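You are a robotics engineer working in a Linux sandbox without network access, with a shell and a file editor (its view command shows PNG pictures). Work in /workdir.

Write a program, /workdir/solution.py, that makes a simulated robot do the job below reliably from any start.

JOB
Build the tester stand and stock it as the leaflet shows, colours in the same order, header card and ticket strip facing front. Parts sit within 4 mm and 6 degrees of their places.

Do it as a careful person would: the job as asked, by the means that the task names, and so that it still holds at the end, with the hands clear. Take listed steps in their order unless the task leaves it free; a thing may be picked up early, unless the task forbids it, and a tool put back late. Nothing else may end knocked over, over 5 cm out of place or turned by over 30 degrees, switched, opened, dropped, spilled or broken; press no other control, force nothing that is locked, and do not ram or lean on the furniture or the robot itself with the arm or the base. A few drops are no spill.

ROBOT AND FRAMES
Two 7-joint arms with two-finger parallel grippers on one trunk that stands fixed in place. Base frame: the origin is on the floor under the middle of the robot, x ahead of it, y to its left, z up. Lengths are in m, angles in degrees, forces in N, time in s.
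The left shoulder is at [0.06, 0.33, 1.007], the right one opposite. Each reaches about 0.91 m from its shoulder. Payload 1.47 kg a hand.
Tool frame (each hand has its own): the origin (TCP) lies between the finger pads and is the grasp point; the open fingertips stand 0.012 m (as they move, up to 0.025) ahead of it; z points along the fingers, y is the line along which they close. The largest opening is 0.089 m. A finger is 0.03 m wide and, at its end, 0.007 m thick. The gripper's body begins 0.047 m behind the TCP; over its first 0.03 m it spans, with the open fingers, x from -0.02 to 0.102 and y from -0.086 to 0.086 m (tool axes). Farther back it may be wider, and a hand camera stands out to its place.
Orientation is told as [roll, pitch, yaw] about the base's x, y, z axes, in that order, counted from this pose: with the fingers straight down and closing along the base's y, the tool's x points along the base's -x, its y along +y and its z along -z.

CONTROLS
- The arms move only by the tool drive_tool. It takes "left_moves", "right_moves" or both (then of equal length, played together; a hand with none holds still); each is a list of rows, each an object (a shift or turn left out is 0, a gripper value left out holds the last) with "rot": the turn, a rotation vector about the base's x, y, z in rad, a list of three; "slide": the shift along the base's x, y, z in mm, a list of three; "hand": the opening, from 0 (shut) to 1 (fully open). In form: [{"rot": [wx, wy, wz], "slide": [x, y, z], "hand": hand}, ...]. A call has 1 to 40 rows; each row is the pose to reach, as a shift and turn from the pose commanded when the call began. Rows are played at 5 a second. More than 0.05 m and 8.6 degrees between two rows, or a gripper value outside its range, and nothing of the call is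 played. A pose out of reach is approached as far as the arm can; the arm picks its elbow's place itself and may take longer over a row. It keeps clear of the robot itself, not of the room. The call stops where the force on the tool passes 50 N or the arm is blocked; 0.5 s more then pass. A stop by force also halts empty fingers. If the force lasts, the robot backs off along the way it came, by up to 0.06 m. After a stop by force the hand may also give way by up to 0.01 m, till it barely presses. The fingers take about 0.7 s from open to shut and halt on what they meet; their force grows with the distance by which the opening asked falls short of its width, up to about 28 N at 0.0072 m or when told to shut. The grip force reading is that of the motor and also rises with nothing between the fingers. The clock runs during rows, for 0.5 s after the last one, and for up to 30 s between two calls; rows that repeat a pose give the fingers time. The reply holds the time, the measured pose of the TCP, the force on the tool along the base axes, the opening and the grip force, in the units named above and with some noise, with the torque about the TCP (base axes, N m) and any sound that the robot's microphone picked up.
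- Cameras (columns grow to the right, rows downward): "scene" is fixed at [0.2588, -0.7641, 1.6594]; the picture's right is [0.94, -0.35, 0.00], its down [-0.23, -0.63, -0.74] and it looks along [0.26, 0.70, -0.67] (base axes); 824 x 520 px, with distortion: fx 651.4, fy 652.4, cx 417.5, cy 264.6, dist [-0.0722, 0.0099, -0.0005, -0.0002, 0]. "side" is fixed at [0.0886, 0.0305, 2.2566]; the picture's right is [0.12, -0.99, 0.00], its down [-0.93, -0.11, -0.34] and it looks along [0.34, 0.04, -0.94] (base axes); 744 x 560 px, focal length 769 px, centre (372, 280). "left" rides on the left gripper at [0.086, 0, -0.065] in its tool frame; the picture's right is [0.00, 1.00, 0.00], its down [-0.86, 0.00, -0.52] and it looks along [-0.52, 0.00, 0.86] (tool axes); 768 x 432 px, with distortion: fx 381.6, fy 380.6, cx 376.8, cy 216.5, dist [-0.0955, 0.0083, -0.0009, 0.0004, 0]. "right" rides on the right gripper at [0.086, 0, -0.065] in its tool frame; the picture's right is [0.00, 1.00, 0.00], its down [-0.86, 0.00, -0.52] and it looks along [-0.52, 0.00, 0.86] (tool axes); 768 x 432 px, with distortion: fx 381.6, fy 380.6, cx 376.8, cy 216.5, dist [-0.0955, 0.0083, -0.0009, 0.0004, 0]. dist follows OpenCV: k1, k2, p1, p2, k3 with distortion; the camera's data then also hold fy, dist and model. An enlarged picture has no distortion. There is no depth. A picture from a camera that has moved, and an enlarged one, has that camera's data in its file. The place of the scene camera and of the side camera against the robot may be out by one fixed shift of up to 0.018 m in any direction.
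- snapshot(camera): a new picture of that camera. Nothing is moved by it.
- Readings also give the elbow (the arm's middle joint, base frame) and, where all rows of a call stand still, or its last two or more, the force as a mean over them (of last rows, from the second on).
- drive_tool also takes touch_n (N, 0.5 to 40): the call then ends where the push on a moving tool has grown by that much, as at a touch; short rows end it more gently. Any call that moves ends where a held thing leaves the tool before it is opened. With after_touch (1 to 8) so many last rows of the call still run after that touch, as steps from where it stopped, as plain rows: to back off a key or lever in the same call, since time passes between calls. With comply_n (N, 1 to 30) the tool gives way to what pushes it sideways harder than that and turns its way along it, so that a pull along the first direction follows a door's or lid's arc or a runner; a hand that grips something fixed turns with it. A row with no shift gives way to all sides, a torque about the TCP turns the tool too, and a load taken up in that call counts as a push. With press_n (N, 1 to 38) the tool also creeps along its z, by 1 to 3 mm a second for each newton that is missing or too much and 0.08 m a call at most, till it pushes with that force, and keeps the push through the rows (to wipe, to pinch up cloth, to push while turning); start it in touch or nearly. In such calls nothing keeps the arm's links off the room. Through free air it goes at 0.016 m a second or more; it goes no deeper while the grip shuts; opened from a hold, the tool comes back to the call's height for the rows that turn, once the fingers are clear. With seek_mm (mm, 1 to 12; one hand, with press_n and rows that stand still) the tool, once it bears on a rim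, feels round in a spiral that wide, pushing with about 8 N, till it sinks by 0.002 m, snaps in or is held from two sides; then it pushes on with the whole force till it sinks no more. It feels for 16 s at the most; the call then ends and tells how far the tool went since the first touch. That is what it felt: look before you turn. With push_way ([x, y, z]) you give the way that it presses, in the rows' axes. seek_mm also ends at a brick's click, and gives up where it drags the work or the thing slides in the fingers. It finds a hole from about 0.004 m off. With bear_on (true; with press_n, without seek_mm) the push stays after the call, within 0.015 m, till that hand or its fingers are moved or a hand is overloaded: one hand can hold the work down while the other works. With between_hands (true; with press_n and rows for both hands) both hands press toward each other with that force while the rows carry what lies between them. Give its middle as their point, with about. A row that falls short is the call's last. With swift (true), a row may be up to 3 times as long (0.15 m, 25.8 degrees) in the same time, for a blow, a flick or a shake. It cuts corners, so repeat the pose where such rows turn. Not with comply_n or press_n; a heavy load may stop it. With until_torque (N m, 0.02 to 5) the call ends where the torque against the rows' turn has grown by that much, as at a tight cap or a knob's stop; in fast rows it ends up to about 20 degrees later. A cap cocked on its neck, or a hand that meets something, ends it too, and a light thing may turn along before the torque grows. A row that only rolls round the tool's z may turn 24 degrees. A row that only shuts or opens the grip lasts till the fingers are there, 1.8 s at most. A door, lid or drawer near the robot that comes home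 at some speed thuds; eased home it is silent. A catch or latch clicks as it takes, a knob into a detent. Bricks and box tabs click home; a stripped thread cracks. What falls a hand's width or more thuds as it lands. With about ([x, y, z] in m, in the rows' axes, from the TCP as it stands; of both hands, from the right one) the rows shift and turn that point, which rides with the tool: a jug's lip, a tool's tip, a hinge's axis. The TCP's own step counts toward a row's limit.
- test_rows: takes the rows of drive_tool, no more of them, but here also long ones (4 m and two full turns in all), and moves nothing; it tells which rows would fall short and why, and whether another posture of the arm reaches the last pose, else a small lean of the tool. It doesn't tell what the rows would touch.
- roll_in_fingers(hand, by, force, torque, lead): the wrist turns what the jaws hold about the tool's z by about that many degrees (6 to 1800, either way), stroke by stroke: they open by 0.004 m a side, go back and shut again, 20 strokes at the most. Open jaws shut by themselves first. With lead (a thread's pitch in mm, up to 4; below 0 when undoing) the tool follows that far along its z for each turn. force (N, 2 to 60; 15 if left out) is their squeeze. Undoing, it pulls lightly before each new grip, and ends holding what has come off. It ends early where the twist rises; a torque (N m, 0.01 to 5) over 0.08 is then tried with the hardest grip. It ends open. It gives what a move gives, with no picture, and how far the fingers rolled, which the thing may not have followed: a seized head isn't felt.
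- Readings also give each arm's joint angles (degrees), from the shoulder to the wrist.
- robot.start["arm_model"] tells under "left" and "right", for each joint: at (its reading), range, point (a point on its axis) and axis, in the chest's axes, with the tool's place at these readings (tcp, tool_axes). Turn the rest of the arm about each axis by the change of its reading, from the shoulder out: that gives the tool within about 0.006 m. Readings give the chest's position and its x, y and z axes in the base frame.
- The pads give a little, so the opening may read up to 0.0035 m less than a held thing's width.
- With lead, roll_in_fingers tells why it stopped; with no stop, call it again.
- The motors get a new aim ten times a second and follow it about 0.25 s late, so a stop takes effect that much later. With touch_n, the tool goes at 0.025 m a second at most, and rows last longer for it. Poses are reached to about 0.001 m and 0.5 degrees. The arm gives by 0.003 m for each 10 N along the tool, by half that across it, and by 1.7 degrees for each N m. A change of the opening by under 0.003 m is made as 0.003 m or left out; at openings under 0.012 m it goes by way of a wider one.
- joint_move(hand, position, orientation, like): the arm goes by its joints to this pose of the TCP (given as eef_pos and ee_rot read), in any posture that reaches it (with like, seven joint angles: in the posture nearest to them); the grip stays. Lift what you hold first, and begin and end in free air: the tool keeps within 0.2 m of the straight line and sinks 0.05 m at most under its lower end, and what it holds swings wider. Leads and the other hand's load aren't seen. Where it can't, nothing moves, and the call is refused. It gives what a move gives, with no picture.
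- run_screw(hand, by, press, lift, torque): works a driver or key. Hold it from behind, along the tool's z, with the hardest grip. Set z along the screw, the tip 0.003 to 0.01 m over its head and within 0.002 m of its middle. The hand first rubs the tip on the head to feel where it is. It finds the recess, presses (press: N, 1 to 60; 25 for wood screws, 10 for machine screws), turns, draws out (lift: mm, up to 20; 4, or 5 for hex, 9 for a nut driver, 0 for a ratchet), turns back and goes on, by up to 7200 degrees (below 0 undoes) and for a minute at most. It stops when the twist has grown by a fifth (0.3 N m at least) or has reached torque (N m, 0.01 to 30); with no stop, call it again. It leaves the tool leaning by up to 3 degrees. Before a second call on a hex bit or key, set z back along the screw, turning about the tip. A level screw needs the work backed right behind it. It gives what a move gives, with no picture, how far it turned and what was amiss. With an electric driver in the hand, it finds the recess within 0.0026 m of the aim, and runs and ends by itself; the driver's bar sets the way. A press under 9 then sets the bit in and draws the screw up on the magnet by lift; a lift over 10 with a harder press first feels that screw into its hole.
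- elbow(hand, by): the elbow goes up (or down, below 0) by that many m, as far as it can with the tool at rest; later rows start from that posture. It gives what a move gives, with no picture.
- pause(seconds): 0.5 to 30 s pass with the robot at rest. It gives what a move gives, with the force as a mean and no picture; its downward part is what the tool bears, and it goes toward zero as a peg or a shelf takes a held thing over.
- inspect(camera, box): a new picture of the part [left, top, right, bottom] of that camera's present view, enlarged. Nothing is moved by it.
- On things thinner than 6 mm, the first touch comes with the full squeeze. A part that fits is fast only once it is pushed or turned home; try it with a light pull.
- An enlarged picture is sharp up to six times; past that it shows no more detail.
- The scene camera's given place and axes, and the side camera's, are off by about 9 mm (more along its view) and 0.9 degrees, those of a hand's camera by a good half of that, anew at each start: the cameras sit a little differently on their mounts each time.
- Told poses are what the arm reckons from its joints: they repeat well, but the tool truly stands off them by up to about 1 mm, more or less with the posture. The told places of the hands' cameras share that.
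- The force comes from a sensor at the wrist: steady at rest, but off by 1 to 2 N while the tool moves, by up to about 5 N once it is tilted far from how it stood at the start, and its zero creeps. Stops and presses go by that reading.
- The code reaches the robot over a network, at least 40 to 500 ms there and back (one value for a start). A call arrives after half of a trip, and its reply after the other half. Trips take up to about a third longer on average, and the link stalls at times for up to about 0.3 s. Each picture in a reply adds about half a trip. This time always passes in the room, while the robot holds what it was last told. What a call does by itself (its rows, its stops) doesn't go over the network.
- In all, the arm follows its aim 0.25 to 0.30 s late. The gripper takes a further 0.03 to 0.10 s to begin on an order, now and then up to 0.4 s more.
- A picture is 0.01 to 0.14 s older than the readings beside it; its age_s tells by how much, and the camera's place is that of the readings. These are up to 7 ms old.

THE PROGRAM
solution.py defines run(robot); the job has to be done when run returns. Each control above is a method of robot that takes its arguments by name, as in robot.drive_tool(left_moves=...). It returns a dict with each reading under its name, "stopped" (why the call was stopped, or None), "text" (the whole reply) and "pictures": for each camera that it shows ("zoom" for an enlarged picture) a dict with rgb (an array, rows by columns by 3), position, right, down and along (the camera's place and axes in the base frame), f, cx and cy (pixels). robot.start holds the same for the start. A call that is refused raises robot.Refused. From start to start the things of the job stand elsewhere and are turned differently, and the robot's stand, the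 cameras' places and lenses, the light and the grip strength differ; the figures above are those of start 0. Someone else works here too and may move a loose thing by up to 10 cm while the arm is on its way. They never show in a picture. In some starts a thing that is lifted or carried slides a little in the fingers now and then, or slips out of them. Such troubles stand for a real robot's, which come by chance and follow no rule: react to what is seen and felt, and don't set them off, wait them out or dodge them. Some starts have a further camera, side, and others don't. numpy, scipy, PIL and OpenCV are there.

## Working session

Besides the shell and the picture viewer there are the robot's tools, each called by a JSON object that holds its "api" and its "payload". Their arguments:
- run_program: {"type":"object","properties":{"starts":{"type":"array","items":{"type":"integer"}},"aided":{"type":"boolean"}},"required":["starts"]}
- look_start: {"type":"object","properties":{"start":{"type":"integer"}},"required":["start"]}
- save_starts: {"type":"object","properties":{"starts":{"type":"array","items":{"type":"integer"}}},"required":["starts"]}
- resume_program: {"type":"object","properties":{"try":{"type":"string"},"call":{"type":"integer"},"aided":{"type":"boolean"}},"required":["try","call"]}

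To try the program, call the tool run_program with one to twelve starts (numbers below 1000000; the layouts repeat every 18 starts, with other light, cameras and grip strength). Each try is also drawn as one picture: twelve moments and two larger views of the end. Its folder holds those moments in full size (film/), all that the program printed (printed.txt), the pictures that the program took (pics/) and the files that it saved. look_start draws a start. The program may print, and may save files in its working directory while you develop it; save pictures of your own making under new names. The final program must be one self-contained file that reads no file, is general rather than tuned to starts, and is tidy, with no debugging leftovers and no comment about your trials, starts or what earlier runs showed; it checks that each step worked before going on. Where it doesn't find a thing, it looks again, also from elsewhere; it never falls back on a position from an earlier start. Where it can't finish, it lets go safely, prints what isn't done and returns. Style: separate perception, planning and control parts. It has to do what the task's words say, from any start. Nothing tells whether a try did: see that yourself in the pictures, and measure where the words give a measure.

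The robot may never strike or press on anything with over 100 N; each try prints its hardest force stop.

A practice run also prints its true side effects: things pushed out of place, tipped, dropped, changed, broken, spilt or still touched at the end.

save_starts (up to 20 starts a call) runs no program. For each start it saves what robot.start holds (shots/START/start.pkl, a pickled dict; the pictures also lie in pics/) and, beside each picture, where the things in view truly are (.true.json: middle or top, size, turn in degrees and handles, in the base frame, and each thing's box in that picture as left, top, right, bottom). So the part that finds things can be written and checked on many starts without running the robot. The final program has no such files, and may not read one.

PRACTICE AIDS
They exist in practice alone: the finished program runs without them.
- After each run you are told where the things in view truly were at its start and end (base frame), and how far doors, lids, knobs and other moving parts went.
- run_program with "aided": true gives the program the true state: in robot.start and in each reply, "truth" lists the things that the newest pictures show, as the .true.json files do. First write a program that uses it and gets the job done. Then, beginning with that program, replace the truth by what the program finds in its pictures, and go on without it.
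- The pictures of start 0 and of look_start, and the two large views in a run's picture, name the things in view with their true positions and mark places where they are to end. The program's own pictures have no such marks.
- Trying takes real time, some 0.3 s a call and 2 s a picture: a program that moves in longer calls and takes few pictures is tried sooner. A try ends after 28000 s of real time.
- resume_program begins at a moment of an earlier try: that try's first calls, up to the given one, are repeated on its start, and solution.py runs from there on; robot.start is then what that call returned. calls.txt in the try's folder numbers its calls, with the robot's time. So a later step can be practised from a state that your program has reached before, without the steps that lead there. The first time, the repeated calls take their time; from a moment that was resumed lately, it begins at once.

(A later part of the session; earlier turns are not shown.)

```bash
cd /workdir && cat src/37_leaflet* src/38_scene* src/39_measure* src/40_planning*
```

```text
def colour_dots(view, known):
    """The small round patches of stock colours in a view: (colour, pixel, diameter)."""
    clear, dots = np.isinf(view.depth_map(known)), []
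    for colour in COLOURS:
        _, _, stats, middles = cv2.connectedComponentsWithStats(np.uint8(view.mask(colour) * clear > 0.4))
        for (_, _, width, height, area), middle in zip(stats[1:], middles[1:]):
            if area > 10 and area > 0.6 * width * height and 0.5 < width / height < 2:
                dots.append((colour, middle, 2 * np.sqrt(area / np.pi)))
    return dots


def rows_of_dots(view, known):
    """The leaflet's plan shows the stock as five evenly spaced dots. Yields the colours of each
    such row from left to right, with their pixels."""
    dots = colour_dots(view, known)
    for first, last in itertools.combinations(dots, 2):
        spacing = np.linalg.norm(last[1] - first[1]) / 4
        expected = np.linspace(first[1], last[1], 5)
        row = [min(dots, key=lambda dot: np.linalg.norm(dot[1] - place)) for place in expected]
        pixels = np.array([dot[1] for dot in row])
        if (len({dot[0] for dot in row}) == 5 and np.abs(pixels - expected).max() < 0.25 * spacing
                and all(0.33 < dot[2] / spacing < 0.75 for dot in row)):
            rays = unit(view.rays(pixels))
            step = 1 if np.cross(rays[0], rays[-1])[2] < 0 else -1
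            yield [dot[0] for dot in row[::step]], pixels[::step]


# ======================================================================================
# Perception: what is known of the table
# ======================================================================================

TABLE_AREA = np.array([(200, -680), (880, 720)])
TABLE_LEVELS = (725, 755)
STILL_THERE, FOUND, SURE = 0.4, 0.6, 0.9
PLAIN, PRINTED = 0.01, 0.03
IN_PARTS_TRAY = {"low shelf": (0, 0), "high shelf": (0, 72), "header card": (0, 163)}


class Scene:
    """The plinth, the parts (a part's pose is None while it is lost) and the trays and leaflet round them."""

    def __init__(self):
        self.plinth = Body("plinth", plinth_shape(), None)
        self.parts, self.built, self.fixtures = [], [], {}

    @property
    def table(self):
        return self.plinth.pose[2, 3]

    def named(self, name):
        return next(part for part in self.parts if part.name == name)

    def stand(self):
        return [self.plinth] + self.built

    def things(self, *without):
        return [body for body in [self.plinth] + self.parts if body.pose is not None and body not in without]

    def loose(self):
        return self.things(*self.stand())

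    def lost(self):
        return [part for part in self.parts if part.pose is None]

    def obstacles(self, *without):
        return self.things(*without) + [body for body in self.fixtures.values() if body not in without]

    def place_of(self, part):
        """Where the part belongs, given how the parts that guide it really stand."""
        place = self.plinth.pose @ part.seat
        anchors = [(self.named(name), point) for name, point in part.anchors]
        if not anchors or any(guide not in self.built for guide, _ in anchors):
            return place
        drawn = carry(self.plinth.pose, [point for _, point in anchors])
        real = np.array([carry(guide.pose @ inverse(guide.seat), point) for guide, point in anchors])
        angle = np.cross(unit(drawn[-1] - drawn[0]), unit(real[-1] - real[0]))[2]
        return twisted(place, (real - drawn).mean(0) * (1, 1, 0), angle * Z, drawn.mean(0))

    def release_of(self, part):
        """Where the part is to be let go."""
        return self.place_of(part) if part.poise is None else self.place_of(part) @ part.poise

    def is_home(self, part):
        """Whether the part sits in its place, well within the job's tolerances."""
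        off = inverse(self.plinth.pose @ part.seat) @ part.pose
        spin = 0 if part.shape.barrels else abs(wrap(yaw_of(off), 360 / len(part.turns)))
        return np.linalg.norm(carry(off, part.shape.middle) - part.shape.middle) < 3.3 and max(tilt_of(off), spin) < 5

    def shift_stand(self, pose):
        """Put the plinth at this pose, with all that is built on it."""
        motion = pose @ inverse(self.plinth.pose)
        for body in self.stand():
            body.pose = motion @ body.pose

    def note_trays(self):
        """Place the trays by the parts that they hold."""
        guesses = []
        for name, offset in IN_PARTS_TRAY.items():
            pose = facing_robot(self.named(name).pose) @ shift(*np.negative(offset))
            guesses.append((pose[0, 3], pose[1, 3], yaw_of(pose)))
        x, y, yaw = np.median(guesses, 0)
        self.fixtures["parts tray"] = Body("parts tray", parts_tray_shape(), flat(x, y, self.table, yaw))
        strip = facing_robot(self.named("ticket strip").pose)
        self.fixtures["stock tray"] = Body("stock tray", stock_tray_shape(), flat(*strip[:2, 3], self.table, yaw_of(strip)))

    def note_leaflet(self, view):
        """The stock's colours from left to right, if this view shows the leaflet's plan."""
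        for colours, pixels in rows_of_dots(view, self.things()):
            dots = view.on_level(pixels, self.table + LEAFLET_DOT_HEIGHT)
            along = (dots[-1] - dots[0]) / 4
            if abs(np.linalg.norm(along) - LEAFLET_DOT_PITCH) < 1.5:
                pose = flat(*dots.mean(0), np.degrees(np.arctan2(along[1], along[0])))
                self.fixtures["leaflet"] = Body("leaflet", leaflet_shape(), pose)
                return colours
        return None


def facing_robot(pose):
    """The pose, or the same turned half round: whichever has its front (-y) toward the robot."""
    return pose if pose[0, 1] > 0 else pose @ turn(Z, 180)


def misfit(part, place):
    """How far the part's corners are from where they would be at this place."""
    return carry(part.pose, part.shape.corners) - carry(place, part.shape.corners)


def stands_up(part):
    return tilt_of(part.pose) < 25


def calibrate(scene, views_by_arm, level_known):
    """Fit the mounts of the hands' cameras, and everything seen in their views. Returns the mounts."""
    freedoms = [Freedom(views, 6, 1) for views in views_by_arm]
    freedoms += [Freedom([body], (4, 4, 2), (0.3, 0.3, 2)) for body in scene.loose()]
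    freedoms += [Freedom([scene.plinth], (10, 10, 0 if level_known else 10), (0, 0, 4))]
    reaches = (3, 2, 1.5) if scene.loose() else (20, 14, 9, 5, 3, 1.5)
    share = fit(sum(views_by_arm, []), scene.things(), freedoms, reaches=reaches)["plinth"]
    return [inverse(views[0].told) @ views[0].pose for views in views_by_arm] if share > 0.4 else None


def leanings(part):
    """The part's pose and, for a plate that stands on edge, the same leaning either way."""
    thin = part.shape.sizes.argmin()
    if thin == 2 or part.shape.sizes[thin] > 8 or not stands_up(part):
        return [part.pose]
    return [part.pose @ turn(np.cross(np.eye(3)[thin], Z), lean) for lean in (0, 4, -4, 8, -8)]


def confirm(scene, part, views, least=STILL_THERE):
    """Fit a part, or the plinth, close to where it is thought to be. Returns whether it was seen there."""
    rise, tip = (0, 0) if part is scene.plinth else (0.3 if len(views) == 1 else 1.5, 0.7)
    search = Search(views, scene.obstacles(part))
    pose, merit = search.polish(part, leanings(part), (4, 4, rise), (tip, tip, 3), (6, 3, 1.5), enough=1.1)
    if merit > least:
        part.pose = pose
    return merit > least


def seek(scene, part, search, area, fallen):
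    """Look for a part that stands in the area or, if it may have fallen, lies there in any way."""
    pose, merit = search.find(part, UPRIGHT, (scene.table, scene.table + part.rests), area)
    if fallen:
        stances = UPRIGHT + part.falls
        options = [(pose, merit + 0.1), search.polish(part, [scene.place_of(part)], 1.5, 1.5, (3, 1.5)),
                   search.find(part, stances, (scene.table, scene.table + 22), area)]
        if max(merit for _, merit in options) < 1.15:
            pose, merit = search.find(part, stances, (scene.table, scene.table + 90), area, wobble=10)
            options.append((pose, merit - 0.05))
        pose, merit = max(options, key=lambda option: option[1])
    if merit > FOUND:
        part.pose = levelled(part.shape, pose)
        search.explain(part)


def levelled(shape, pose):
    """The pose, or one that looks the same: a round part is spun till its y axis lies level,
    and a plain block or shelf counts as the right way up."""
    if shape.barrels and tilt_of(pose) > 3:
        across = unit(np.cross(Z, pose[:3, 2]))
        return frame(np.stack([np.cross(across, pose[:3, 2]), across, pose[:3, 2]], 1), pose[:3, 3])
    if shape.sizes.argmin() == 2 and tilt_of(pose) > 90:
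        return pose @ half_turns(shape, True)[2]
    return pose


def seek_lost(scene, views, area=TABLE_AREA, fallen=False):
    """Look for all lost parts, the big ones first."""
    search = Search(views, scene.obstacles())
    for part in sorted(scene.lost(), key=lambda part: -part.shape.radius):
        seek(scene, part, search, area, fallen)


def seek_stand(scene, views):
    """Find the plinth, with whatever is built on it, where it was or elsewhere. Returns whether it was seen."""
    search, plinth = Search(views, scene.obstacles(*scene.stand())), scene.plinth
    places = [plinth.pose] + search.candidates(plinth.shape, UPRIGHT, (scene.table, scene.table), TABLE_AREA, 0)
    best, best_share = plinth.pose, 0.0
    for pose, angle in itertools.product(places, (0, 180)):
        if best_share < 0.7:
            scene.shift_stand(pose @ turn(Z, angle))
            freedom = Freedom(scene.stand(), (8, 8, 0), (0, 0, 4), anchor=plinth.pose)
            share = np.mean(list(fit(views, scene.stand()[:6], [freedom], scene.obstacles(), (12, 7, 4, 2)).values()))
            if share > best_share:
                best, best_share = plinth.pose, share
    scene.shift_stand(best if best_share > 0.35 else places[0])
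    return best_share > 0.35


def squared_up(in_hand, hold, reach):
    """A part's pose in the tool's frame, centred between the fingers and flat against them:
    it can only have slid or swung in their plane. reach is where they press on it."""
    slip = shift(z=-reach) @ in_hand @ hold @ shift(z=reach)
    swing = np.degrees(np.arctan2(slip[0, 2], slip[2, 2]))
    return shift(slip[0, 3], 0, slip[2, 3] + reach) @ turn(Y, swing) @ shift(z=-reach) @ inverse(hold)


def seek_in_hand(scene, part, views, pads):
    """Find a part that may have slid or swung between the pads (the tool's pose at their middle)."""
    slips = np.array(list(itertools.product(np.arange(-30, 31, 3), np.arange(-9, 28, 3), np.arange(-36, 37, 2))), float)
    motions = turned(slips[:, 2:] * Y)
    motions[:, [0, 2], 3] = slips[:, :2]
    search = Search(views, scene.obstacles(part))
    best, best_merit = part.pose, -np.inf
    for pose in [part.pose] + list(search.leaders(part.shape, pads @ motions @ inverse(pads) @ part.pose, 6, 5)):
        trial = part.at(pose)
        freedoms = [Freedom([trial], (5, 0.3, 5), (0.25, 5, 0.2), anchor=pads)]
        merit = fit(views, [trial], freedoms, search.known, (6, 3, 1.5))[part.name]
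        merit += 0.5 * search.likeness(part.shape, trial.pose[None])[0]
        if merit > best_merit + 0.03:
            best, best_merit = trial.pose, merit
    part.pose = best


def refit_stand(scene, views, reaches, part=None, pads=None):
    """Fit the stand and a part that is on its way to it; pads is the tool's pose at their middle while
    they hold the part. Returns the shares of the edges that match, by name."""
    stand = scene.stand()
    freedoms = [Freedom(stand, (5, 5, 0), (0, 0, 2), anchor=scene.plinth.pose)]
    freedoms += [Freedom([views[0]], 0.5, 0.1)] + [Freedom([view], 1.5, 0.3) for view in views[1:]]
    if part is not None:
        freedoms += [Freedom([scene.named(name)], (0.3, 0.3, 0.1), 0.2) for name, _ in part.anchors]
        freedoms += [Freedom([part], 1, 1.5) if pads is None else Freedom([part], (5, 0.3, 5), (0.25, 5, 0.2), anchor=pads)]
    return fit(views, stand + [part] * (part is not None and part not in stand), freedoms, scene.things(), reaches)


def ink_on(part, view, others):
    """For the face of a plate that the view shows: whether it is the front, the share of it that
    is print, and how high on the plate that lies (0 to 1)."""
    length, thickness, height = part.shape.sizes
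    front = carry(inverse(part.pose), view.eye)[1] < 0
    xs, zs = np.meshgrid(np.arange(-0.36 * length, 0.36 * length, 0.5), np.arange(3, height - 3, 0.5))
    points = carry(part.pose, np.stack([xs, np.full(xs.shape, thickness / (-2 if front else 2)), zs], -1))
    pixels = view.project(points)
    seen = view.within(pixels) & unhidden(view.eye, points.reshape(-1, 3), others + view.blockers, 3).reshape(xs.shape)
    level = np.log(cv2.GaussianBlur(sample(view.rgb, pixels).mean(2), (0, 0), 1.2) + 8)
    ground = cv2.medianBlur(np.uint8(45 * level), 51) / 45
    ink = seen & (np.abs(level - ground) > 0.25)
    return front, ink.sum() / max(seen.sum(), 1), zs[ink].mean() / height if ink.any() else 0.5


# ======================================================================================
# Planning: reach, paths and grasps
# ======================================================================================

FINGERS_DOWN = np.diag([-1.0, 1.0, -1.0])
FULL_OPENING = 88.8
CAMERA_PLACE = np.array([86.0, 0.0, -65.0])
SIGHT_ANGLE = 25.0
EASY_STRETCH, FULL_STRETCH = 620.0, 641.0
FULL_WINDING = 164.0
MARGIN = 15.0
LIFT = 26.0
CRUISE = 105.0
PAD_MIDDLE = 16.0


def tool_pose(place, yaw, pitch=0.0, roll=0.0):
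    """Fingers down, turned by yaw; pitch swings the fingertips away from the camera's side."""
    return flat(*place, yaw) @ turn(Y, -pitch) @ turn(X, roll) @ frame(FINGERS_DOWN)


def hold_of(grip):
    """The tool's pose in the part's frame."""
    return tool_pose(grip.tip, grip.yaw, grip.pitch) @ shift(z=-fingertip_reach(grip.width))


def raised(tool, by):
    """The tool's pose moved up within the plane of its fingers."""
    closing = tool[:3, 1]
    return shift(*by * unit(Z - closing[2] * closing)) @ tool


def swing_and_yaw(pose):
    """The tool's orientation as a yaw followed by a tilt (a rotation vector)."""
    up = -pose[:3, 2]
    swing = unit(np.cross(Z, up)) * np.arccos(np.clip(up[2], -1, 1))
    return swing, yaw_of(Rotation.from_rotvec(-swing).as_matrix() @ pose[:3, :3] @ FINGERS_DOWN)


def bearing(shoulder, place):
    return np.degrees(np.arctan2(place[1] - shoulder[1], place[0] - shoulder[0]))


def winding(shoulder, pose):
    """About the angle of the arm's last joint at this pose."""
    return wrap(swing_and_yaw(pose)[1] - bearing(shoulder, pose[:3, 3] - 247 * pose[:3, 2]) - 180)


def stretch(shoulder, pose):
    """Distance from the shoulder to the wrist's centre at this pose; the arm is straight at 649."""
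    to_flange = pose[:3, 3] - 247 * pose[:3, 2] - shoulder
    along = to_flange @ pose[:3, 2]
    return np.hypot(along, np.linalg.norm(to_flange - along * pose[:3, 2]) - 76)


def path(shoulder, start, goal, wound, step):
    """Poses a row apart from start to goal, turning the way that keeps the wrist off its stop.
    Also returns how far the wrist is then wound."""
    (swing, yaw), (goal_swing, goal_yaw) = swing_and_yaw(start), swing_and_yaw(goal)
    goal_wound = winding(shoulder, goal)
    if abs(wound + wrap(goal_wound - wound)) < 190:
        goal_wound = wound + wrap(goal_wound - wound)
    sweep = bearing(shoulder, goal[:3, 3]) - bearing(shoulder, start[:3, 3]) + goal_wound - wound
    sweep += wrap(goal_yaw - yaw - sweep)
    turning = abs(sweep) + np.degrees(np.linalg.norm(goal_swing - swing))
    count = int(max(1, np.ceil(distance(start, goal) / step), np.ceil(turning / 8.0)))
    poses = []
    for share in np.arange(1, count + 1) / count:
        tilt = Rotation.from_rotvec(swing + share * (goal_swing - swing)).as_matrix()
        rotation = tilt @ turn(Z, yaw + share * sweep)[:3, :3] @ FINGERS_DOWN
        poses.append(frame(rotation, start[:3, 3] + share * (goal[:3, 3] - start[:3, 3])))
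    return poses, goal_wound


def vantage(shoulder, target, yaw, lean, away):
    """A tool pose whose camera looks at the target from this far, leaning so much from the
    vertical; swung round the target toward the shoulder as far as the arm's reach needs."""
    pose = tool_pose((0, 0, 0), yaw, lean - SIGHT_ANGLE) @ shift(*-CAMERA_PLACE)
    pose = shift(*target) @ pose @ turn(Y, -SIGHT_ANGLE) @ shift(z=-away) @ turn(Y, SIGHT_ANGLE)
    axis = unit(np.cross(Z, shoulder - target))
    for _ in range(30):
        if stretch(shoulder, pose) < EASY_STRETCH:
            break
        pose = twisted(pose, 0, np.radians(1.5) * axis, np.asarray(target, float))
    return pose
```

```bash
cd /workdir && cat src/45_routes* src/50_control* src/55_moving*
```

```text
def within_reach(shoulder, pose, limit=FULL_STRETCH - 6):
    """The pose, drawn level toward the shoulder as far as the arm needs."""
    inward = unit((shoulder - pose[:3, 3]) * (1, 1, 0))
    for _ in range(80):
        if stretch(shoulder, pose) <= limit:
            break
        pose = shift(*3 * inward) @ pose
    return pose


def strain(shoulder, *poses):
    """0 where the arm is at ease in all these poses, more near its limits, infinite beyond them."""
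    stretched = max(stretch(shoulder, pose) for pose in poses)
    wound = max(abs(winding(shoulder, pose)) for pose in poses)
    folded = min(np.linalg.norm((pose[:3, 3] - 247 * pose[:3, 2] - shoulder)[:2]) for pose in poses)
    if stretched > FULL_STRETCH or wound > FULL_WINDING or folded < 140:
        return np.inf
    return max(0.0, stretched - EASY_STRETCH) / 10 + max(0.0, wound - 145) / 10


def clearance(load, pose, obstacles, table, enough=MARGIN):
    """The least gap of the load (bodies given in the tool's frame) when the tool is at this pose."""
    bodies = [body.at(pose @ body.pose) for body in load]
    return min(min(body.gap_to(obstacles, enough), body.corners()[:, 2].min() - table) for body in bodies)


def hand_at(opening):
    return Body("hand", gripper_shape(round(opening)), np.eye(4))


def route(arm, goal, load, obstacles, table):
    """Waypoints to the goal: a straight line if that is free, else up, across and down. Far moves
    pass above the height of the stock, in case some of it has been moved."""
    def gap(start, end, wound, floor=table):
        poses, wound = path(arm.shoulder, start, end, wound, 20.0)
        return min(clearance(load, pose, obstacles, floor) for pose in poses), wound

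    floor = table + (CRUISE - MARGIN) * (np.linalg.norm((goal - arm.aim)[:2, 3]) > 50)
    ends = [clearance(load, pose, obstacles, table) for pose in (arm.aim, goal)]
    if gap(arm.aim, goal, arm.winding(), floor)[0] >= MARGIN:
        return [goal]
    for height in np.arange(min(arm.aim[2, 3], goal[2, 3]) + 15, 1150, 15):
        up, down = (within_reach(arm.shoulder, shift(z=max(0, height - pose[2, 3])) @ pose) for pose in (arm.aim, goal))
        crossing, wound = gap(up, down, path(arm.shoulder, arm.aim, up, arm.winding(), 20.0)[1], floor)
        if (crossing >= MARGIN and gap(arm.aim, up, arm.winding())[0] >= min(ends[0] - 4, 4)
                and gap(down, goal, wound)[0] >= min(ends[1] - 1, 4)):
            return [up, down, goal]
    return None


def vantages(scene, arm, target, lean, away):
    """The poses from which the arm's camera can look at the target, in their order round it."""
    poses = [vantage(arm.shoulder, target, yaw, lean, away) for yaw in range(0, 360, 15)]
    poses = [pose for pose in poses if strain(arm.shoulder, pose) < 1
             and clearance([hand_at(FULL_OPENING)], pose, scene.obstacles(), scene.table, 40) >= 40]
    return sorted(poses, key=lambda pose: winding(arm.shoulder, pose))


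@dataclass
class Grasp:
    """Which arm takes a part how; pose is the part's, among those that look alike."""

    arm: object
    pose: np.ndarray
    grip: Grip
    opening: float = 0.0


def roomiest(scene, part, options):
    """Of these (cost, grasp), the one that is best when the room for the open fingers counts too."""
    best, best_cost = None, np.inf
    for cost, grasp in sorted(options, key=lambda option: option[0]):
        tool = grasp.pose @ hold_of(grasp.grip)
        for spare in (14, 8):
            if cost >= best_cost:
                return best
            opening = min(grasp.grip.width + spare, FULL_OPENING)
            hand = [hand_at(opening)]
            below = clearance([hand_at(grasp.grip.width)], tool, [], scene.table, 1)
            gap = min(clearance(hand, raised(tool, up), scene.obstacles(part), -np.inf, 8) for up in (0, 20, 45))
            total = cost + (8 - gap) / 2 + (14 - spare) / 4
            if min(gap, below) > 0.3 and total < best_cost:
                best, best_cost = Grasp(grasp.arm, grasp.pose, grasp.grip, opening), total
    return best


def placing_cost(scene, part, grip):
    """A grip's cost, with that of the stand's being in the hand's way."""
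    tool = scene.release_of(part) @ hold_of(grip)
    return grip.cost + max(0.0, 2 - clearance([hand_at(grip.width + 6)], tool, scene.stand(), scene.table, 2))


def choose_grasp(scene, part, arms):
    """The grasp that suits both where the part stands and where it goes; None if there is none."""
    options = []
    for grip in part.grips:
        cost, hold = placing_cost(scene, part, grip), hold_of(grip)
        placed = scene.release_of(part) @ hold
        for arm, angle in itertools.product(arms, part.turns):
            pose = part.pose @ turn(Z, angle)
            effort = strain(arm.shoulder, pose @ hold, raised(pose @ hold, LIFT)) + strain(arm.shoulder, placed)
            effort += abs(winding(arm.shoulder, pose @ hold) - winding(arm.shoulder, placed)) / 300
            options.append((cost + effort + abs(pose[1, 3] - arm.shoulder[1]) / 200, Grasp(arm, pose, grip)))
    return roomiest(scene, part, options)


def choose_post(scene, watcher, part, place, tool):
    """A pose from which the free hand's camera sees a part at this place, with the other hand at this pose."""
    low = part.shape.wires[part.shape.wires[:, 2] < 15]
    points = carry(place, low[::max(1, len(low) // 60)])
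    blockers = scene.obstacles(part) + [hand_at(20).at(tool)]
    sight = unit(place[:3, 3] - carry(tool, CAMERA_PLACE))
    posts = [(watcher.aim, 0.15)] + [(vantage(watcher.shoulder, place[:3, 3], -watcher.sign * yaw, lean, 420), 0.0)
                                     for yaw in range(60, 136, 15) for lean in (45, 57)]

    def merit(post, bonus):
        eye = carry(post, CAMERA_PLACE)
        view = unit(place[:3, 3] - eye)
        centred = view @ post[:3, :3] @ turn(Y, -SIGHT_ANGLE)[:3, 2] > np.cos(np.radians(15))
        apart = watcher.sign * (post[1, 3] - place[1, 3]) > 170
        if not centred or not apart or clearance([hand_at(FULL_OPENING)], post, blockers, scene.table, 50) < 50:
            return -np.inf
        return (unhidden(eye, points, blockers).mean() + np.linalg.norm(np.cross(view, sight)) + bonus
                - 0.1 * strain(watcher.shoulder, post))

    return max(posts, key=lambda post: merit(*post))[0]


def choose_spot(scene, arm):
    """The tool's pose that stands its part on the nearest free spot of the table; None if there is none."""
    part = arm.held
    load = [hand_at(arm.opening + 14), part.at(arm.in_hand)]
    spots_by_way = sorted(itertools.product(range(290, 640, 35), range(-480, 481, 40)), key=lambda xy: np.linalg.norm(xy - part.pose[:2, 3]))
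    for (x, y), angle in itertools.product(spots_by_way, (0, 45, -45, 90, -90)):
        tool = flat(x, y, scene.table, yaw_of(part.pose) + angle) @ inverse(arm.in_hand)
        if strain(arm.shoulder, tool) < 1 and clearance(load, tool, scene.obstacles(part), -np.inf, 40) >= 40:
            return tool
    return None


def choose_site(scene):
    """Where to build: in front of the gap between the trays, facing the robot, in reach of both arms."""
    middle = np.mean([scene.fixtures[name].pose[1, 3] for name in ("parts tray", "stock tray")])
    wish = np.array([430, np.clip(middle, -60, 90)])
    sites = [flat(x, y, scene.table, -90) for x in (430, 400) for y in range(-60, 91, 10)]
    obstacles = scene.obstacles(scene.plinth)
    return max(sites, key=lambda site: scene.plinth.at(site).gap_to(obstacles, 50) - 0.1 * np.linalg.norm(site[:2, 3] - wish))


def slide_poses(start, goal, sweep):
    """Upright poses a short row apart from start to goal, turning by sweep on the way."""
    count = int(max(1, np.ceil(distance(start, goal) / 12), np.ceil(abs(sweep) / 4)))
    return [flat(*(start[:3, 3] + share * (goal[:3, 3] - start[:3, 3])), yaw_of(start) + share * sweep)
            for share in np.arange(1, count + 1) / count]


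def plinth_holds():
    """Pinches between the riser's recess and the plinth's back or front: (hold, width, cost)."""
    for (y, width, cost), x, yaw in itertools.product(((54.9, 30.4, 0), (-32.9, 74.2, 3)), (0, -35, 35, -68, 68), (0, 180)):
        if cost == 0 or abs(x) < 40:
            yield tool_pose((x, y, 13 + fingertip_reach(width)), yaw), width, cost + abs(x) / 50


def choose_drag(scene, site, arms):
    """The arm, hold, width and plinth poses that slide the plinth to the site, turning it at a free spot."""
    start, obstacles = scene.plinth.pose, scene.obstacles(scene.plinth)
    now = scene.plinth.gap_to(obstacles, 10)
    spots_to_turn = [site] + [flat(x, y, scene.table, 0) for x in (430, 390, 350) for y in start[1, 3] + np.array([0, -40, 40, -80, 80])]
    shortest = wrap(yaw_of(site) - yaw_of(start))
    best, best_cost = None, np.inf
    for (rank, spot), sweep in itertools.product(enumerate(spots_to_turn), (shortest, shortest - np.copysign(360, shortest))):
        if rank / 5 + abs(sweep) / 90 >= best_cost:
            continue
        before, after = flat(*spot[:3, 3], yaw_of(start)), flat(*spot[:3, 3], yaw_of(site))
        poses = slide_poses(start, before, 0) + slide_poses(before, after, sweep) + slide_poses(after, site, 0)
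        gaps = [scene.plinth.at(pose).gap_to(obstacles, 12) for pose in poses[::2]]
        if min(gaps) < min(now - 1, 3):
            continue
        for arm, (hold, width, cost) in itertools.product(arms, plinth_holds()):
            tools = [pose @ hold for pose in [start] + poses[::3] + [site]]
            wound = np.degrees(np.unwrap(np.radians([winding(arm.shoulder, tool) for tool in tools])))
            cost += rank / 5 + abs(sweep) / 90 + (12 - min(gaps)) / 3 + strain(arm.shoulder, *tools)
            if cost < best_cost and np.abs(wound).max() < FULL_WINDING:
                if min(clearance([hand_at(width + 14)], tool, obstacles, scene.table, 6) for tool in tools) >= 6:
                    best, best_cost = (arm, hold, width, poses), cost
    return best


# ======================================================================================
# Control: the arms, the grippers and their cameras
# ======================================================================================

TOUCH = 4.5


class Trouble(Exception):
    """A step did not work."""


class Arm:
    """One arm: its readings, the pose last commanded (aim), what it holds and its camera."""

    def __init__(self, rig, side):
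        self.rig, self.side, self.sign = rig, side, 1 if side == "left" else -1
        self.shoulder = np.array([60.0, 330.0 * self.sign, 1007.0])
        self.aim, self.readings_in_aim = self.pose, 1
        self.held, self.in_hand, self.hold, self.held_width = None, None, None, 0.0
        self.mount, self.white = np.eye(4), None
        self.lens = View(rig.readings["pictures"][side])
        self.camera = inverse(self.pose) @ self.lens.told

    def reading(self, name):
        return self.rig.readings[f"{self.side}_{name}"]

    @property
    def pose(self):
        rotation = Rotation.from_euler("xyz", self.reading("ee_rot"), degrees=True).as_matrix()
        return frame(rotation @ FINGERS_DOWN, 1000 * np.array(self.reading("eef_pos")))

    @property
    def opening(self):
        return 1000 * self.reading("width")

    def body(self):
        return Body(self.side + " hand", gripper_shape(round(self.opening)), self.pose)

    def winding(self):
        """How far the wrist is wound, with the sign that its last joint shows near the stop."""
        joint = self.reading("joint angles")[6] * self.sign
        return joint + wrap(winding(self.shoulder, self.aim) - joint)

    def note_hold(self, part):
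        """From now on the part moves with the hand (None: nothing does)."""
        self.held, self.in_hand = part, None if part is None else inverse(self.pose) @ part.pose

    def take(self, body, hold, width):
        """Shut the fingers on a body of this width."""
        self.grip(0)
        if not -3.6 < self.opening - width < 3.0 or self.opening < 1:
            raise Trouble(f"the {body.name} was missed")
        self.note_hold(body)
        self.hold, self.held_width = hold, self.opening

    def let_go(self, spare):
        self.note_hold(None)
        self.grip(self.opening + spare)

    def check_hold(self, stopped=None):
        if self.held is not None and (self.opening < self.held_width - 2 or "left the tool" in (stopped or "")):
            name = self.held.name
            self.note_hold(None)
            raise Trouble(f"the {name} slipped out of the fingers")

    def _row(self, pose, opening):
        row = {"slide": (pose[:3, 3] - self.aim[:3, 3]).tolist(), "rot": rotvec_between(self.aim, pose).tolist()}
        if opening is not None:
            row["hand"] = float(np.clip(opening / FULL_OPENING, 0, 1))
        return row

    def play(self, poses, opening=None, **options):
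        """Run through these poses, one a row. Returns why it stopped early, or None."""
        poses, stopped = list(poses), None
        while poses and not stopped:
            count = 1
            while count < min(len(poses), 40) and angle_between(self.aim, poses[count]) < 170:
                count += 1
            batch, poses = poses[:count], poses[count:]
            rows = {self.side + "_moves": [self._row(pose, opening) for pose in batch]}
            stopped = self.rig.call("drive_tool", **rows, **options)["stopped"]
            if stopped and "touch_n" in options:
                self.aim, self.readings_in_aim = nearest_on([self.aim] + batch, self.pose), 2
            elif stopped or distance(self.pose, batch[-1]) > 5 or angle_between(self.pose, batch[-1]) > 3:
                self.aim, self.readings_in_aim, stopped = self.pose, 1, stopped or "it fell short"
            else:
                self.aim = batch[-1]
        if self.held is not None:
            self.held.pose = self.pose @ self.in_hand
        for arm in self.rig.arms:
            arm.check_hold(stopped if arm is self else None)
        return stopped

    def line_to(self, *goals, step=40.0):
        poses, start, wound = [], self.aim, self.winding()
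        for goal in goals:
            leg, wound = path(self.shoulder, start, goal, wound, step)
            poses, start = poses + leg, goal
        return poses + [start]

    def move(self, *goals, opening=None, step=40.0):
        """Go through free air, in straight lines, to each of the goals. The joints stick a little, so the
        tool scatters round the commanded pose; the mean of the readings keeps the aim true to that."""
        stopped = self.play(self.line_to(*goals, step=step), opening)
        if stopped:
            raise Trouble(f"the {self.side} arm was stopped: {stopped}")
        self.readings_in_aim = min(self.readings_in_aim + 1, 8)
        self.aim = between(self.aim, self.pose, 1 / self.readings_in_aim)

    def feel_to(self, goal, force=TOUCH, step=5.0):
        """Go slowly to the goal; returns whether a touch ended the move."""
        return bool(self.play(self.line_to(goal, step=step), touch_n=force))

    def grip(self, opening):
        self.play([self.aim], opening)

    def aim_at(self, points, pad):
        return self.look(self.box_round(points, pad))

    def box_round(self, points, pad):
        """The part of the camera's view (left, top, right, bottom) that shows the points and a pad (mm) round them."""
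        self.lens.pose = self.pose @ self.camera @ self.mount
        pixels, pad = self.lens.project(points), pad * self.lens.scale_at(points).mean()
        return np.clip([pixels.min(0) - pad, pixels.max(0) + pad], 0, self.lens.size).ravel()

    def look(self, box=None):
        """A picture of the hand's camera, or an enlarged part of its view."""
        if box is None:
            picture = self.rig.call("snapshot", camera=self.side)["pictures"][self.side]
        else:
            picture = self.rig.call("inspect", camera=self.side, box=[int(edge) for edge in box])["pictures"]["zoom"]
        view = View(picture, self.mount, self.white)
        view.blockers = [arm.body() for arm in self.rig.arms]
        return view


class Rig:
    """The robot with its latest readings."""

    def __init__(self, robot):
        self.robot, self.readings = robot, robot.start
        self.arms = self.left, self.right = Arm(self, "left"), Arm(self, "right")

    def other(self, arm):
        return self.right if arm is self.left else self.left

    def call(self, control, **arguments):
        try:
            reply = getattr(self.robot, control)(**arguments)
        except self.robot.Refused as refusal:
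            raise Trouble(f"{control} was refused: {refusal}") from refusal
        if "left_eef_pos" in reply:
            self.readings = reply
        return reply




def overview(y, x=560):
    """High over the table, with the camera looking about straight down."""
    return tool_pose((x, y, 1080), 180, -40)


class Mover:
    """Moves the arms round everything that is known."""

    def __init__(self, rig, scene):
        self.rig, self.scene = rig, scene

    def travel(self, arm, goal, opening=None):
        load = [hand_at(max(arm.opening, opening or 0))]
        load += [arm.held.at(arm.in_hand)] if arm.held else []
        waypoints = route(arm, goal, load, self.scene.obstacles(arm.held), self.scene.table)
        if waypoints is None:
            raise Trouble(f"there is no free way for the {arm.side} hand")
        if opening is not None and opening > arm.opening + 3 and len(waypoints) > 1:
            arm.move(waypoints.pop(0))
        arm.move(*waypoints, opening=opening)

    def park(self, arm, beyond=0.0):
        """Take the hand out to its own side, well beyond this y."""
        y = arm.sign * np.clip(arm.sign * beyond + 260, 380, 620)
        if arm.held:
            goal = tool_pose((450, y, 980), swing_and_yaw(arm.aim)[1])
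            self.travel(arm, goal if strain(arm.shoulder, goal) < 1 else tool_pose(goal[:3, 3], -90 * arm.sign))
        elif distance(arm.aim, overview(y)) > 5:
            self.travel(arm, overview(y), FULL_OPENING)

    def make_room(self, arm, place):
        """Get the other hand out of the way if it is near this place or beyond it."""
        other = self.rig.other(arm)
        if other.sign * (other.aim[1, 3] - place[1]) < 200:
            self.park(other, place[1])

    def withdraw(self, arm):
        """Lift the hand gently out of whatever it is at."""
        if arm.held is None and 1 < arm.opening < 75 and arm.reading("gripper_force") > 5:
            arm.grip(arm.opening + 10)
        load = [hand_at(arm.opening)] + ([arm.held.at(arm.in_hand)] if arm.held else [])
        for _ in range(4):
            if clearance(load, arm.aim, self.scene.obstacles(arm.held), self.scene.table + 60) >= MARGIN:
                return
            arm.feel_to(within_reach(arm.shoulder, raised(arm.aim, 35), FULL_STRETCH), force=12)
```

```bash
cd /workdir && cat src/58_looking* src/60_job*
```

```text
# ======================================================================================
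# Looking about
# ======================================================================================

class Lookout:
    """Takes the cameras to where they are needed and keeps the scene up to date."""

    def __init__(self, rig, scene, mover):
        self.rig, self.scene, self.mover = rig, scene, mover
        self.survey_views, self.surveyed = {}, None

    def free_arm(self, place):
        return min((arm for arm in self.rig.arms if arm.held is None), key=lambda arm: -arm.sign * place[1])

    def survey(self):
        """Find the plinth and all parts, calibrate the cameras on them and read the leaflet."""
        scene, arms = self.scene, self.rig.arms
        scene.plinth.pose, scene.parts = None, []
        views = self.survey_views = {arm: [] for arm in arms}
        for arm in sorted(arms, key=lambda arm: -abs(arm.pose[1, 3])):
            arm.move(overview(380 * arm.sign), opening=FULL_OPENING)
            views[arm].append(arm.look())
        for arm in arms:
            arm.move(overview(130 * arm.sign))
            views[arm].append(arm.look())
            arm.white = white_of(np.concatenate([view.rgb for view in views[arm]]))
            for view in views[arm]:
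                view.white = arm.white
            if scene.plinth.pose is None:
                self.find_plinth(arm, views[arm])
            for yaw in (-90 * arm.sign, 90 * arm.sign, 15 * arm.sign):
                arm.move(vantage(arm.shoulder, scene.plinth.middle(), yaw, 20, 330))
                views[arm].append(arm.look())
            arm.move(overview(380 * arm.sign))
        self.calibrate(level_known=False)
        self.surveyed = scene.plinth.pose
        scene.parts = parts_in_order(self.read_leaflet())
        seek_lost(scene, sum(views.values(), []))
        if scene.lost():
            self.search_table()
        if any(scene.named(name).pose is None for name in [*IN_PARTS_TRAY, "ticket strip"]):
            raise Trouble("the trays' parts were not all found")
        scene.note_trays()

    def find_plinth(self, arm, views):
        for pose in (overview(0), overview(130 * arm.sign, 420), overview(-130 * arm.sign), None):
            found, merit = Search(views).find(self.scene.plinth, UPRIGHT, TABLE_LEVELS, TABLE_AREA)
            if merit > FOUND:
                self.scene.plinth.pose = found
                return
            if pose is not None:
                arm.move(pose)
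                views.append(arm.look())
        raise Trouble("the plinth was not found")

    def calibrate(self, level_known):
        mounts = calibrate(self.scene, list(self.survey_views.values()), level_known)
        if mounts is None:
            raise Trouble("the cameras do not agree on the plinth")
        for arm, mount in zip(self.survey_views, mounts):
            arm.mount = mount

    def calibrate_at(self, level):
        """Calibrate again now that the table's height is known. The plinth may have been moved since the survey."""
        scene = self.scene
        now, scene.plinth.pose = scene.plinth.pose, self.surveyed
        scene.plinth.pose = shift(z=level - scene.table) @ scene.plinth.pose
        self.calibrate(level_known=True)
        scene.plinth.pose = flat(*now[:2, 3], level, yaw_of(now))

    def read_leaflet(self):
        arm, plinth = self.rig.right, self.scene.plinth.middle()
        for aside, lean in itertools.product((-150, -250, -50, 50), (45, 55)):
            target = (TABLE_AREA[1, 0] - 30, plinth[1] + aside, self.scene.table + LEAFLET_DOT_HEIGHT)
            arm.move(vantage(arm.shoulder, np.array(target), -20, lean, 350))
            colours = self.scene.note_leaflet(arm.look())
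            if colours:
                self.mover.park(arm)
                return colours
        raise Trouble("the leaflet could not be read")

    def look_round(self, place, away=330):
        """Views of a place from three sides."""
        arm, views = self.free_arm(place), []
        self.mover.make_room(arm, place - (0, 100 * arm.sign, 0))
        poses = vantages(self.scene, arm, np.asarray(place, float), 25, away)
        for share in (0.1, 0.5, 0.9) if poses else ():
            self.mover.travel(arm, poses[int(share * len(poses))], FULL_OPENING)
            views.append(arm.look())
        return views

    def search_table(self):
        """Look over the whole table for what is lost, and then closely at what turns up."""
        views, lost = [], self.scene.lost()
        for side, places in ((1, (420, 250, 80)), (-1, (-420, -250, -80))):
            arm = self.free_arm((0, side))
            self.mover.make_room(arm, (0, places[-1] if arm.sign == side else places[0]))
            for x, y in [(600, y) for y in places] + [(410, y) for y in places[::-1]]:
                if strain(arm.shoulder, overview(y, x)) < np.inf:
                    self.mover.travel(arm, overview(y, x), FULL_OPENING)
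                    views.append(arm.look())
        seek_lost(self.scene, views, fallen=True)
        for part in lost:
            if part.pose is not None:
                self.revise(part.middle())

    def revise(self, place):
        """Look round a place, and find anew whatever is not where it was thought to be."""
        scene, views = self.scene, self.look_round(place)
        held = [arm.held for arm in self.rig.arms]
        if views and np.linalg.norm(scene.plinth.middle() - place) < 200:
            seek_stand(scene, views)
        for part in scene.loose():
            if views and part not in held and Search(views, scene.obstacles(part)).coverage(part) > 0.8:
                if not confirm(scene, part, views, SURE):
                    part.pose = None
        if views:
            seek_lost(scene, views, np.clip(place[:2] + [[-230], [230]], *TABLE_AREA), fallen=True)

    def find_again(self, body):
        """Look for a thing near where it was last, then closely where it turns up, else everywhere."""
        place = None if body.pose is None else body.middle()
        if place is not None:
            if body not in self.scene.stand():
                body.pose = None
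            place[2] = self.scene.table + 30
            self.revise(place)
            if body.pose is not None and np.linalg.norm((body.middle() - place)[:2]) > 70:
                self.revise(body.middle())
        if self.scene.lost():
            self.search_table()

    def read_print(self, part):
        """Turn the pose of a standing plate so that its printed face is its front."""
        scene, middle = self.scene, part.middle()
        arm = self.free_arm(middle)
        self.mover.make_room(arm, middle)
        points = carry(part.pose, part.shape.skin[part.shape.colour][:, 0])

        def merit(pose):
            eye = carry(pose, CAMERA_PLACE)
            return abs(unit(eye - middle) @ part.pose[:3, 1]) * unhidden(eye, points, scene.obstacles(part)).mean()

        for pose in sorted(vantages(scene, arm, middle, 45, 290), key=merit, reverse=True)[:3]:
            self.mover.travel(arm, pose, FULL_OPENING)
            view = arm.aim_at(part.corners(), 25)
            if not confirm(scene, part, [view]):
                raise Trouble(f"the {part.name} is not where it was")
            front, ink, _ = ink_on(part, view, scene.obstacles(part))
            if not PLAIN < ink < PRINTED:
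                part.pose = part.pose if front == (ink >= PRINTED) else part.pose @ turn(Z, 180)
                return
        raise Trouble(f"the print on the {part.name} could not be made out")

    def gauge(self, arm, part, thorough=False):
        """Measure a part against the stand with the cameras of both hands. Returns the share of its edges that match."""
        watcher, scene = self.rig.other(arm), self.scene
        points = np.vstack([part.corners(), carry(scene.place_of(part), part.shape.corners)])
        views = [arm.look(), watcher.aim_at(points, 45)]
        reaches = (8, 5, 3, 1.5, 1) if thorough else (3, 1.5, 1)
        if arm.held is None:
            return refit_stand(scene, views, reaches, part)[part.name]
        pads = arm.pose @ shift(z=PAD_MIDDLE)
        part.pose = arm.pose @ squared_up(arm.in_hand, arm.hold, PAD_MIDDLE)
        if thorough:
            seek_in_hand(scene, part, views, pads)
        shares = refit_stand(scene, views, reaches, part, pads)
        arm.note_hold(part)
        if not thorough and min(shares[part.name], shares["plinth"]) < 0.45:
            return self.gauge(arm, part, thorough=True)
        if np.mean([shares[body.name] for body in scene.stand()[:6]]) < 0.3:
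            raise Trouble("the stand is not where it was")
        return shares[part.name]


# ======================================================================================
# The job
# ======================================================================================

ATTEMPTS = 6
TRAY_REACH = 690.0


class Job:
    def __init__(self, robot):
        self.rig, self.scene = Rig(robot), Scene()
        self.mover = Mover(self.rig, self.scene)
        self.lookout = Lookout(self.rig, self.scene, self.mover)
        self.tray_home, self.level = None, None

    # ---- the plinth and the tray ----

    def bring_plinth(self):
        """Slide the plinth to where both hands can work on it, its front toward the robot."""
        scene, plinth = self.scene, self.scene.plinth
        site = choose_site(scene)
        if distance(plinth.pose, site) < 15 and angle_between(plinth.pose, site) < 4 and self.level is not None:
            return
        arm, hold, width, _ = self.plan_drag(site, self.rig.arms)
        self.mover.park(self.rig.other(arm))
        self.mover.travel(arm, within_reach(arm.shoulder, shift(z=70) @ plinth.pose @ hold), width + 14)
        self.expect(arm, plinth)
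        arm, hold, width, poses = self.plan_drag(site, [arm])
        self.mover.travel(arm, shift(z=25) @ plinth.pose @ hold)
        arm.feel_to(shift(z=4) @ plinth.pose @ hold)
        self.feel_level(arm, hold)
        arm.move(plinth.pose @ hold)
        arm.take(plinth, hold, width)
        stopped = arm.play([shift(z=scene.table - pose[2, 3]) @ pose @ hold for pose in poses + poses[-1:]])
        arm.let_go(14)
        plinth.pose = flat(*plinth.pose[:2, 3], self.level, yaw_of(plinth.pose))
        arm.move(shift(z=60) @ arm.aim)
        if stopped or refit_stand(scene, [arm.look()], (8, 4, 2, 1))["plinth"] < 0.4:
            raise Trouble("the plinth did not come along")

    def plan_drag(self, site, arms):
        plan = choose_drag(self.scene, site, arms)
        if plan is None:
            raise Trouble("there is no way to slide the plinth")
        return plan

    def feel_level(self, arm, hold):
        """Touch the floor of the plinth's recess. That gives the table's height, on which the cameras' calibration rests."""
        scene, plinth = self.scene, self.scene.plinth
        touched = self.level is not None or arm.feel_to(shift(z=-8) @ plinth.pose @ hold, force=3, step=1.0)
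        surveyed = plinth.pose
        self.expect(arm, plinth)
        if not touched or distance(surveyed, plinth.pose) > 5:
            raise Trouble("the plinth was not felt")
        if self.level is None:
            self.level = arm.pose[2, 3] - fingertip_reach(arm.opening) - 12
            self.lookout.calibrate_at(self.level)

    def draw_tray(self):
        """Bring the parts tray nearer if its last row is out of reach."""
        self.tray_home = self.scene.fixtures["parts tray"].pose if self.tray_home is None else self.tray_home
        excess = np.linalg.norm((carry(self.tray_home, (0, 163, 0)) - self.rig.left.shoulder)[:2]) - TRAY_REACH
        if excess > 0:
            self.slide_tray(shift(-max(excess, 20)) @ self.tray_home)

    def return_tray(self):
        self.slide_tray(self.tray_home)

    def slide_tray(self, goal):
        """Pinch the parts tray's front rim and slide the tray."""
        scene, arm = self.scene, self.rig.left
        tray = scene.fixtures["parts tray"]
        if distance(tray.pose, goal) < 5:
            return
        cargo = {part: inverse(tray.pose) @ part.pose for part in scene.loose()
                 if np.abs(carry(inverse(tray.pose), part.middle())[:2] - (0, 43)).max() < 137}
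        hold = tool_pose((0, PARTS_TRAY_FRONT, 7 + fingertip_reach(3)), 0)
        self.mover.make_room(arm, tray.pose[:3, 3])
        self.mover.travel(arm, shift(z=40) @ tray.pose @ hold, 24)
        if arm.feel_to(tray.pose @ hold):
            raise Trouble("the tray's rim was missed")
        arm.grip(13)
        arm.take(tray, hold, 3)
        try:
            start, way = arm.aim, goal[:3, 3] - tray.pose[:3, 3]
            shares = (1 - np.cos(np.linspace(0, np.pi, 8 + int(np.linalg.norm(way) / 4)))) / 2
            arm.play([shift(*share * way) @ start for share in shares])
        finally:
            arm.let_go(20)
            tray.pose = flat(*tray.pose[:2, 3], scene.table, yaw_of(tray.pose))
            for part, in_tray in cargo.items():
                part.pose = tray.pose @ in_tray
        arm.move(shift(z=40) @ arm.aim)
        if distance(tray.pose, goal) > 8:
            raise Trouble("the tray did not come along")

    # ---- the parts ----

    def expect(self, arm, body):
        if not confirm(self.scene, body, [arm.look()]):
            raise Trouble(f"the {body.name} is not where it was")

    def post_watcher(self, arm, part, in_hand):
        """Put the free hand where it sees the part go in."""
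        watcher, place = self.rig.other(arm), shift(z=part.entry + 4) @ self.scene.release_of(part)
        post = choose_post(self.scene, watcher, part, place, place @ inverse(in_hand))
        if post is not watcher.aim:
            self.mover.travel(watcher, post, FULL_OPENING)

    def pick(self, part):
        """Take a part that stands; returns the arm that holds it."""
        if part.printed:
            self.lookout.read_print(part)
        grasp = choose_grasp(self.scene, part, self.rig.arms)
        if grasp is None:
            raise Trouble(f"no hand can get at the {part.name}")
        arm, part.pose, hold = grasp.arm, grasp.pose, hold_of(grasp.grip)
        above = part.top() + 35 - carry(part.pose, grasp.grip.tip)[2]
        self.mover.make_room(arm, part.middle())
        self.mover.travel(arm, within_reach(arm.shoulder, raised(part.pose @ hold, above)), grasp.opening)
        if arm.sign * (part.middle() - self.scene.plinth.middle())[1] > 100:
            self.post_watcher(arm, part, inverse(hold))
        self.expect(arm, part)
        tool = part.pose @ hold
        self.mover.travel(arm, within_reach(arm.shoulder, raised(tool, above - 18)))
        if arm.feel_to(raised(tool, 12)) or arm.feel_to(tool, step=3):
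            raise Trouble(f"the hand met something at the {part.name}")
        self.expect(arm, part)
        arm.take(part, hold, grasp.grip.width)
        part.pose = arm.pose @ squared_up(arm.in_hand, hold, PAD_MIDDLE)
        arm.note_hold(part)
        arm.move(raised(arm.aim, LIFT), step=6)
        return arm

    def tool_for(self, arm, height):
        """The tool's pose that holds its part this high over where it is to be let go."""
        return shift(z=height) @ self.scene.release_of(arm.held) @ inverse(arm.in_hand)

    def line_up(self, arm, part):
        """Bring the part just over its guides, coming in anew while the joints stop too far off."""
        for attempt in range(5):
            goal = self.tool_for(arm, part.entry + 1.2)
            arm.move(*[shift(z=2) @ goal @ turn(Z, (-1) ** attempt)] * (attempt > 0), goal, step=3)
            if np.abs(misfit(part, self.scene.release_of(part))[:, :2]).max() < 0.45 + 0.05 * attempt:
                return

    def insert(self, arm, part):
        """Carry the part over the stand and lower it into its guides."""
        scene, ready = self.scene, part.entry + 3
        above = max(body.top() for body in scene.stand()) - scene.release_of(part)[2, 3]
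        if self.rig.other(arm).sign * (self.rig.other(arm).aim - scene.release_of(part))[1, 3] < 170:
            self.mover.make_room(arm, scene.release_of(part)[:3, 3])
        self.mover.travel(arm, self.tool_for(arm, above + 25))
        self.post_watcher(arm, part, arm.in_hand)
        self.lookout.gauge(arm, part, thorough=True)
        arm.move(self.tool_for(arm, above + 10))
        blocked = arm.feel_to(self.tool_for(arm, ready))
        for attempt in range(6):
            if blocked:
                arm.move(shift(z=max(3, ready - misfit(part, scene.release_of(part))[:, 2].min())) @ arm.aim, step=4)
            self.lookout.gauge(arm, part, thorough=blocked and attempt % 2 == 0)
            if blocked and arm.feel_to(self.tool_for(arm, ready)):
                continue
            self.line_up(arm, part)
            arm.feel_to(self.tool_for(arm, 0.2), step=1.5)
            blocked = np.abs(misfit(part, scene.release_of(part))).max() > 2.5
            if not blocked:
                return
        raise Trouble(f"the {part.name} did not go in")

    def right_up(self, arm, part):
        """A plate that was let go leaning to the front wedges in its slot. Nudged upright, it drops home."""
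        face = -(part.shape.sizes[1] + arm.opening) / 2 - PAD_THICKNESS
        end = self.scene.place_of(part) @ shift(0, face, 4.5) @ arm.hold
        start = shift(*-11 * self.scene.plinth.pose[:3, 1]) @ end
        arm.move(shift(z=25) @ start, step=8)
        if not arm.feel_to(start):
            arm.feel_to(end, force=2.5, step=1.5)
        arm.move(start, shift(z=30) @ start, step=6)

    def seat(self, arm, part):
        self.insert(arm, part)
        arm.let_go(8)
        part.pose = self.scene.place_of(part)
        arm.move(shift(z=part.top() + 20 - carry(arm.aim, fingertip_reach(arm.opening) * Z)[2]) @ arm.aim, step=8)
        if part.poise is not None:
            self.right_up(arm, part)
        if self.lookout.gauge(arm, part) < 0.4 or not self.scene.is_home(part):
            raise Trouble(f"the {part.name} is not seen in its place")
        self.scene.built.append(part)

    def install(self, part):
        arm = next((arm for arm in self.rig.arms if arm.held is part), None)
        if arm is None:
            if part.pose is None:
                raise Trouble(f"the {part.name} was not found")
            if self.scene.is_home(part):
                self.scene.built.append(part)
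                return
            if not stands_up(part):
                raise Trouble(f"the {part.name} lies")
            arm = self.pick(part)
        self.seat(arm, part)

    def set_down(self, arm):
        """Stand what the hand holds on a free spot of the table."""
        tool = choose_spot(self.scene, arm)
        if tool is None:
            raise Trouble(f"there is no room to put down the {arm.held.name}")
        self.mover.make_room(arm, tool[:3, 3])
        self.mover.travel(arm, shift(z=35) @ tool)
        arm.feel_to(shift(z=-6) @ tool, force=3, step=2)
        arm.let_go(14)
        self.mover.withdraw(arm)

    # ---- the whole ----

    def persist(self, step, subject=None):
        """Do a step; after trouble, get clear, look again at what it deals with and try anew.
        Returns whether it was done."""
        for attempt in range(ATTEMPTS):
            try:
                if attempt:
                    self.recover(subject, attempt)
                step()
                return True
            except Trouble as trouble:
                print(f"Trouble: {trouble}.")
        return False

    def recover(self, subject, attempt):
        if self.scene.plinth.pose is None:
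            return
        for arm in self.rig.arms:
            if arm.held is not None and arm.held not in self.scene.parts:
                arm.let_go(14)
            self.mover.withdraw(arm)
        holder = next((arm for arm in self.rig.arms if arm.held is not None), None)
        if holder is not None:
            self.lookout.find_again(self.scene.plinth)
            if attempt % 2 == 0:
                self.set_down(holder)
        elif subject is not None:
            self.lookout.find_again(subject)

    def build(self):
        """Returns what is not done."""
        scene = self.scene
        if not self.persist(self.lookout.survey) or not self.persist(self.bring_plinth, scene.plinth):
            return ["the whole stand"]
        for part in scene.parts:
            if not self.persist(lambda: self.install(part), part):
                break
            if part.name == "riser":
                self.persist(self.draw_tray)
        self.persist(self.return_tray)
        for arm in self.rig.arms:
            self.mover.park(arm)
        return [part.name for part in scene.parts if part not in scene.built]


def run(robot):
    undone = Job(robot).build()
    print("Not done: " + ", ".join(undone) + "." if undone else "The stand is built and stocked.")
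```

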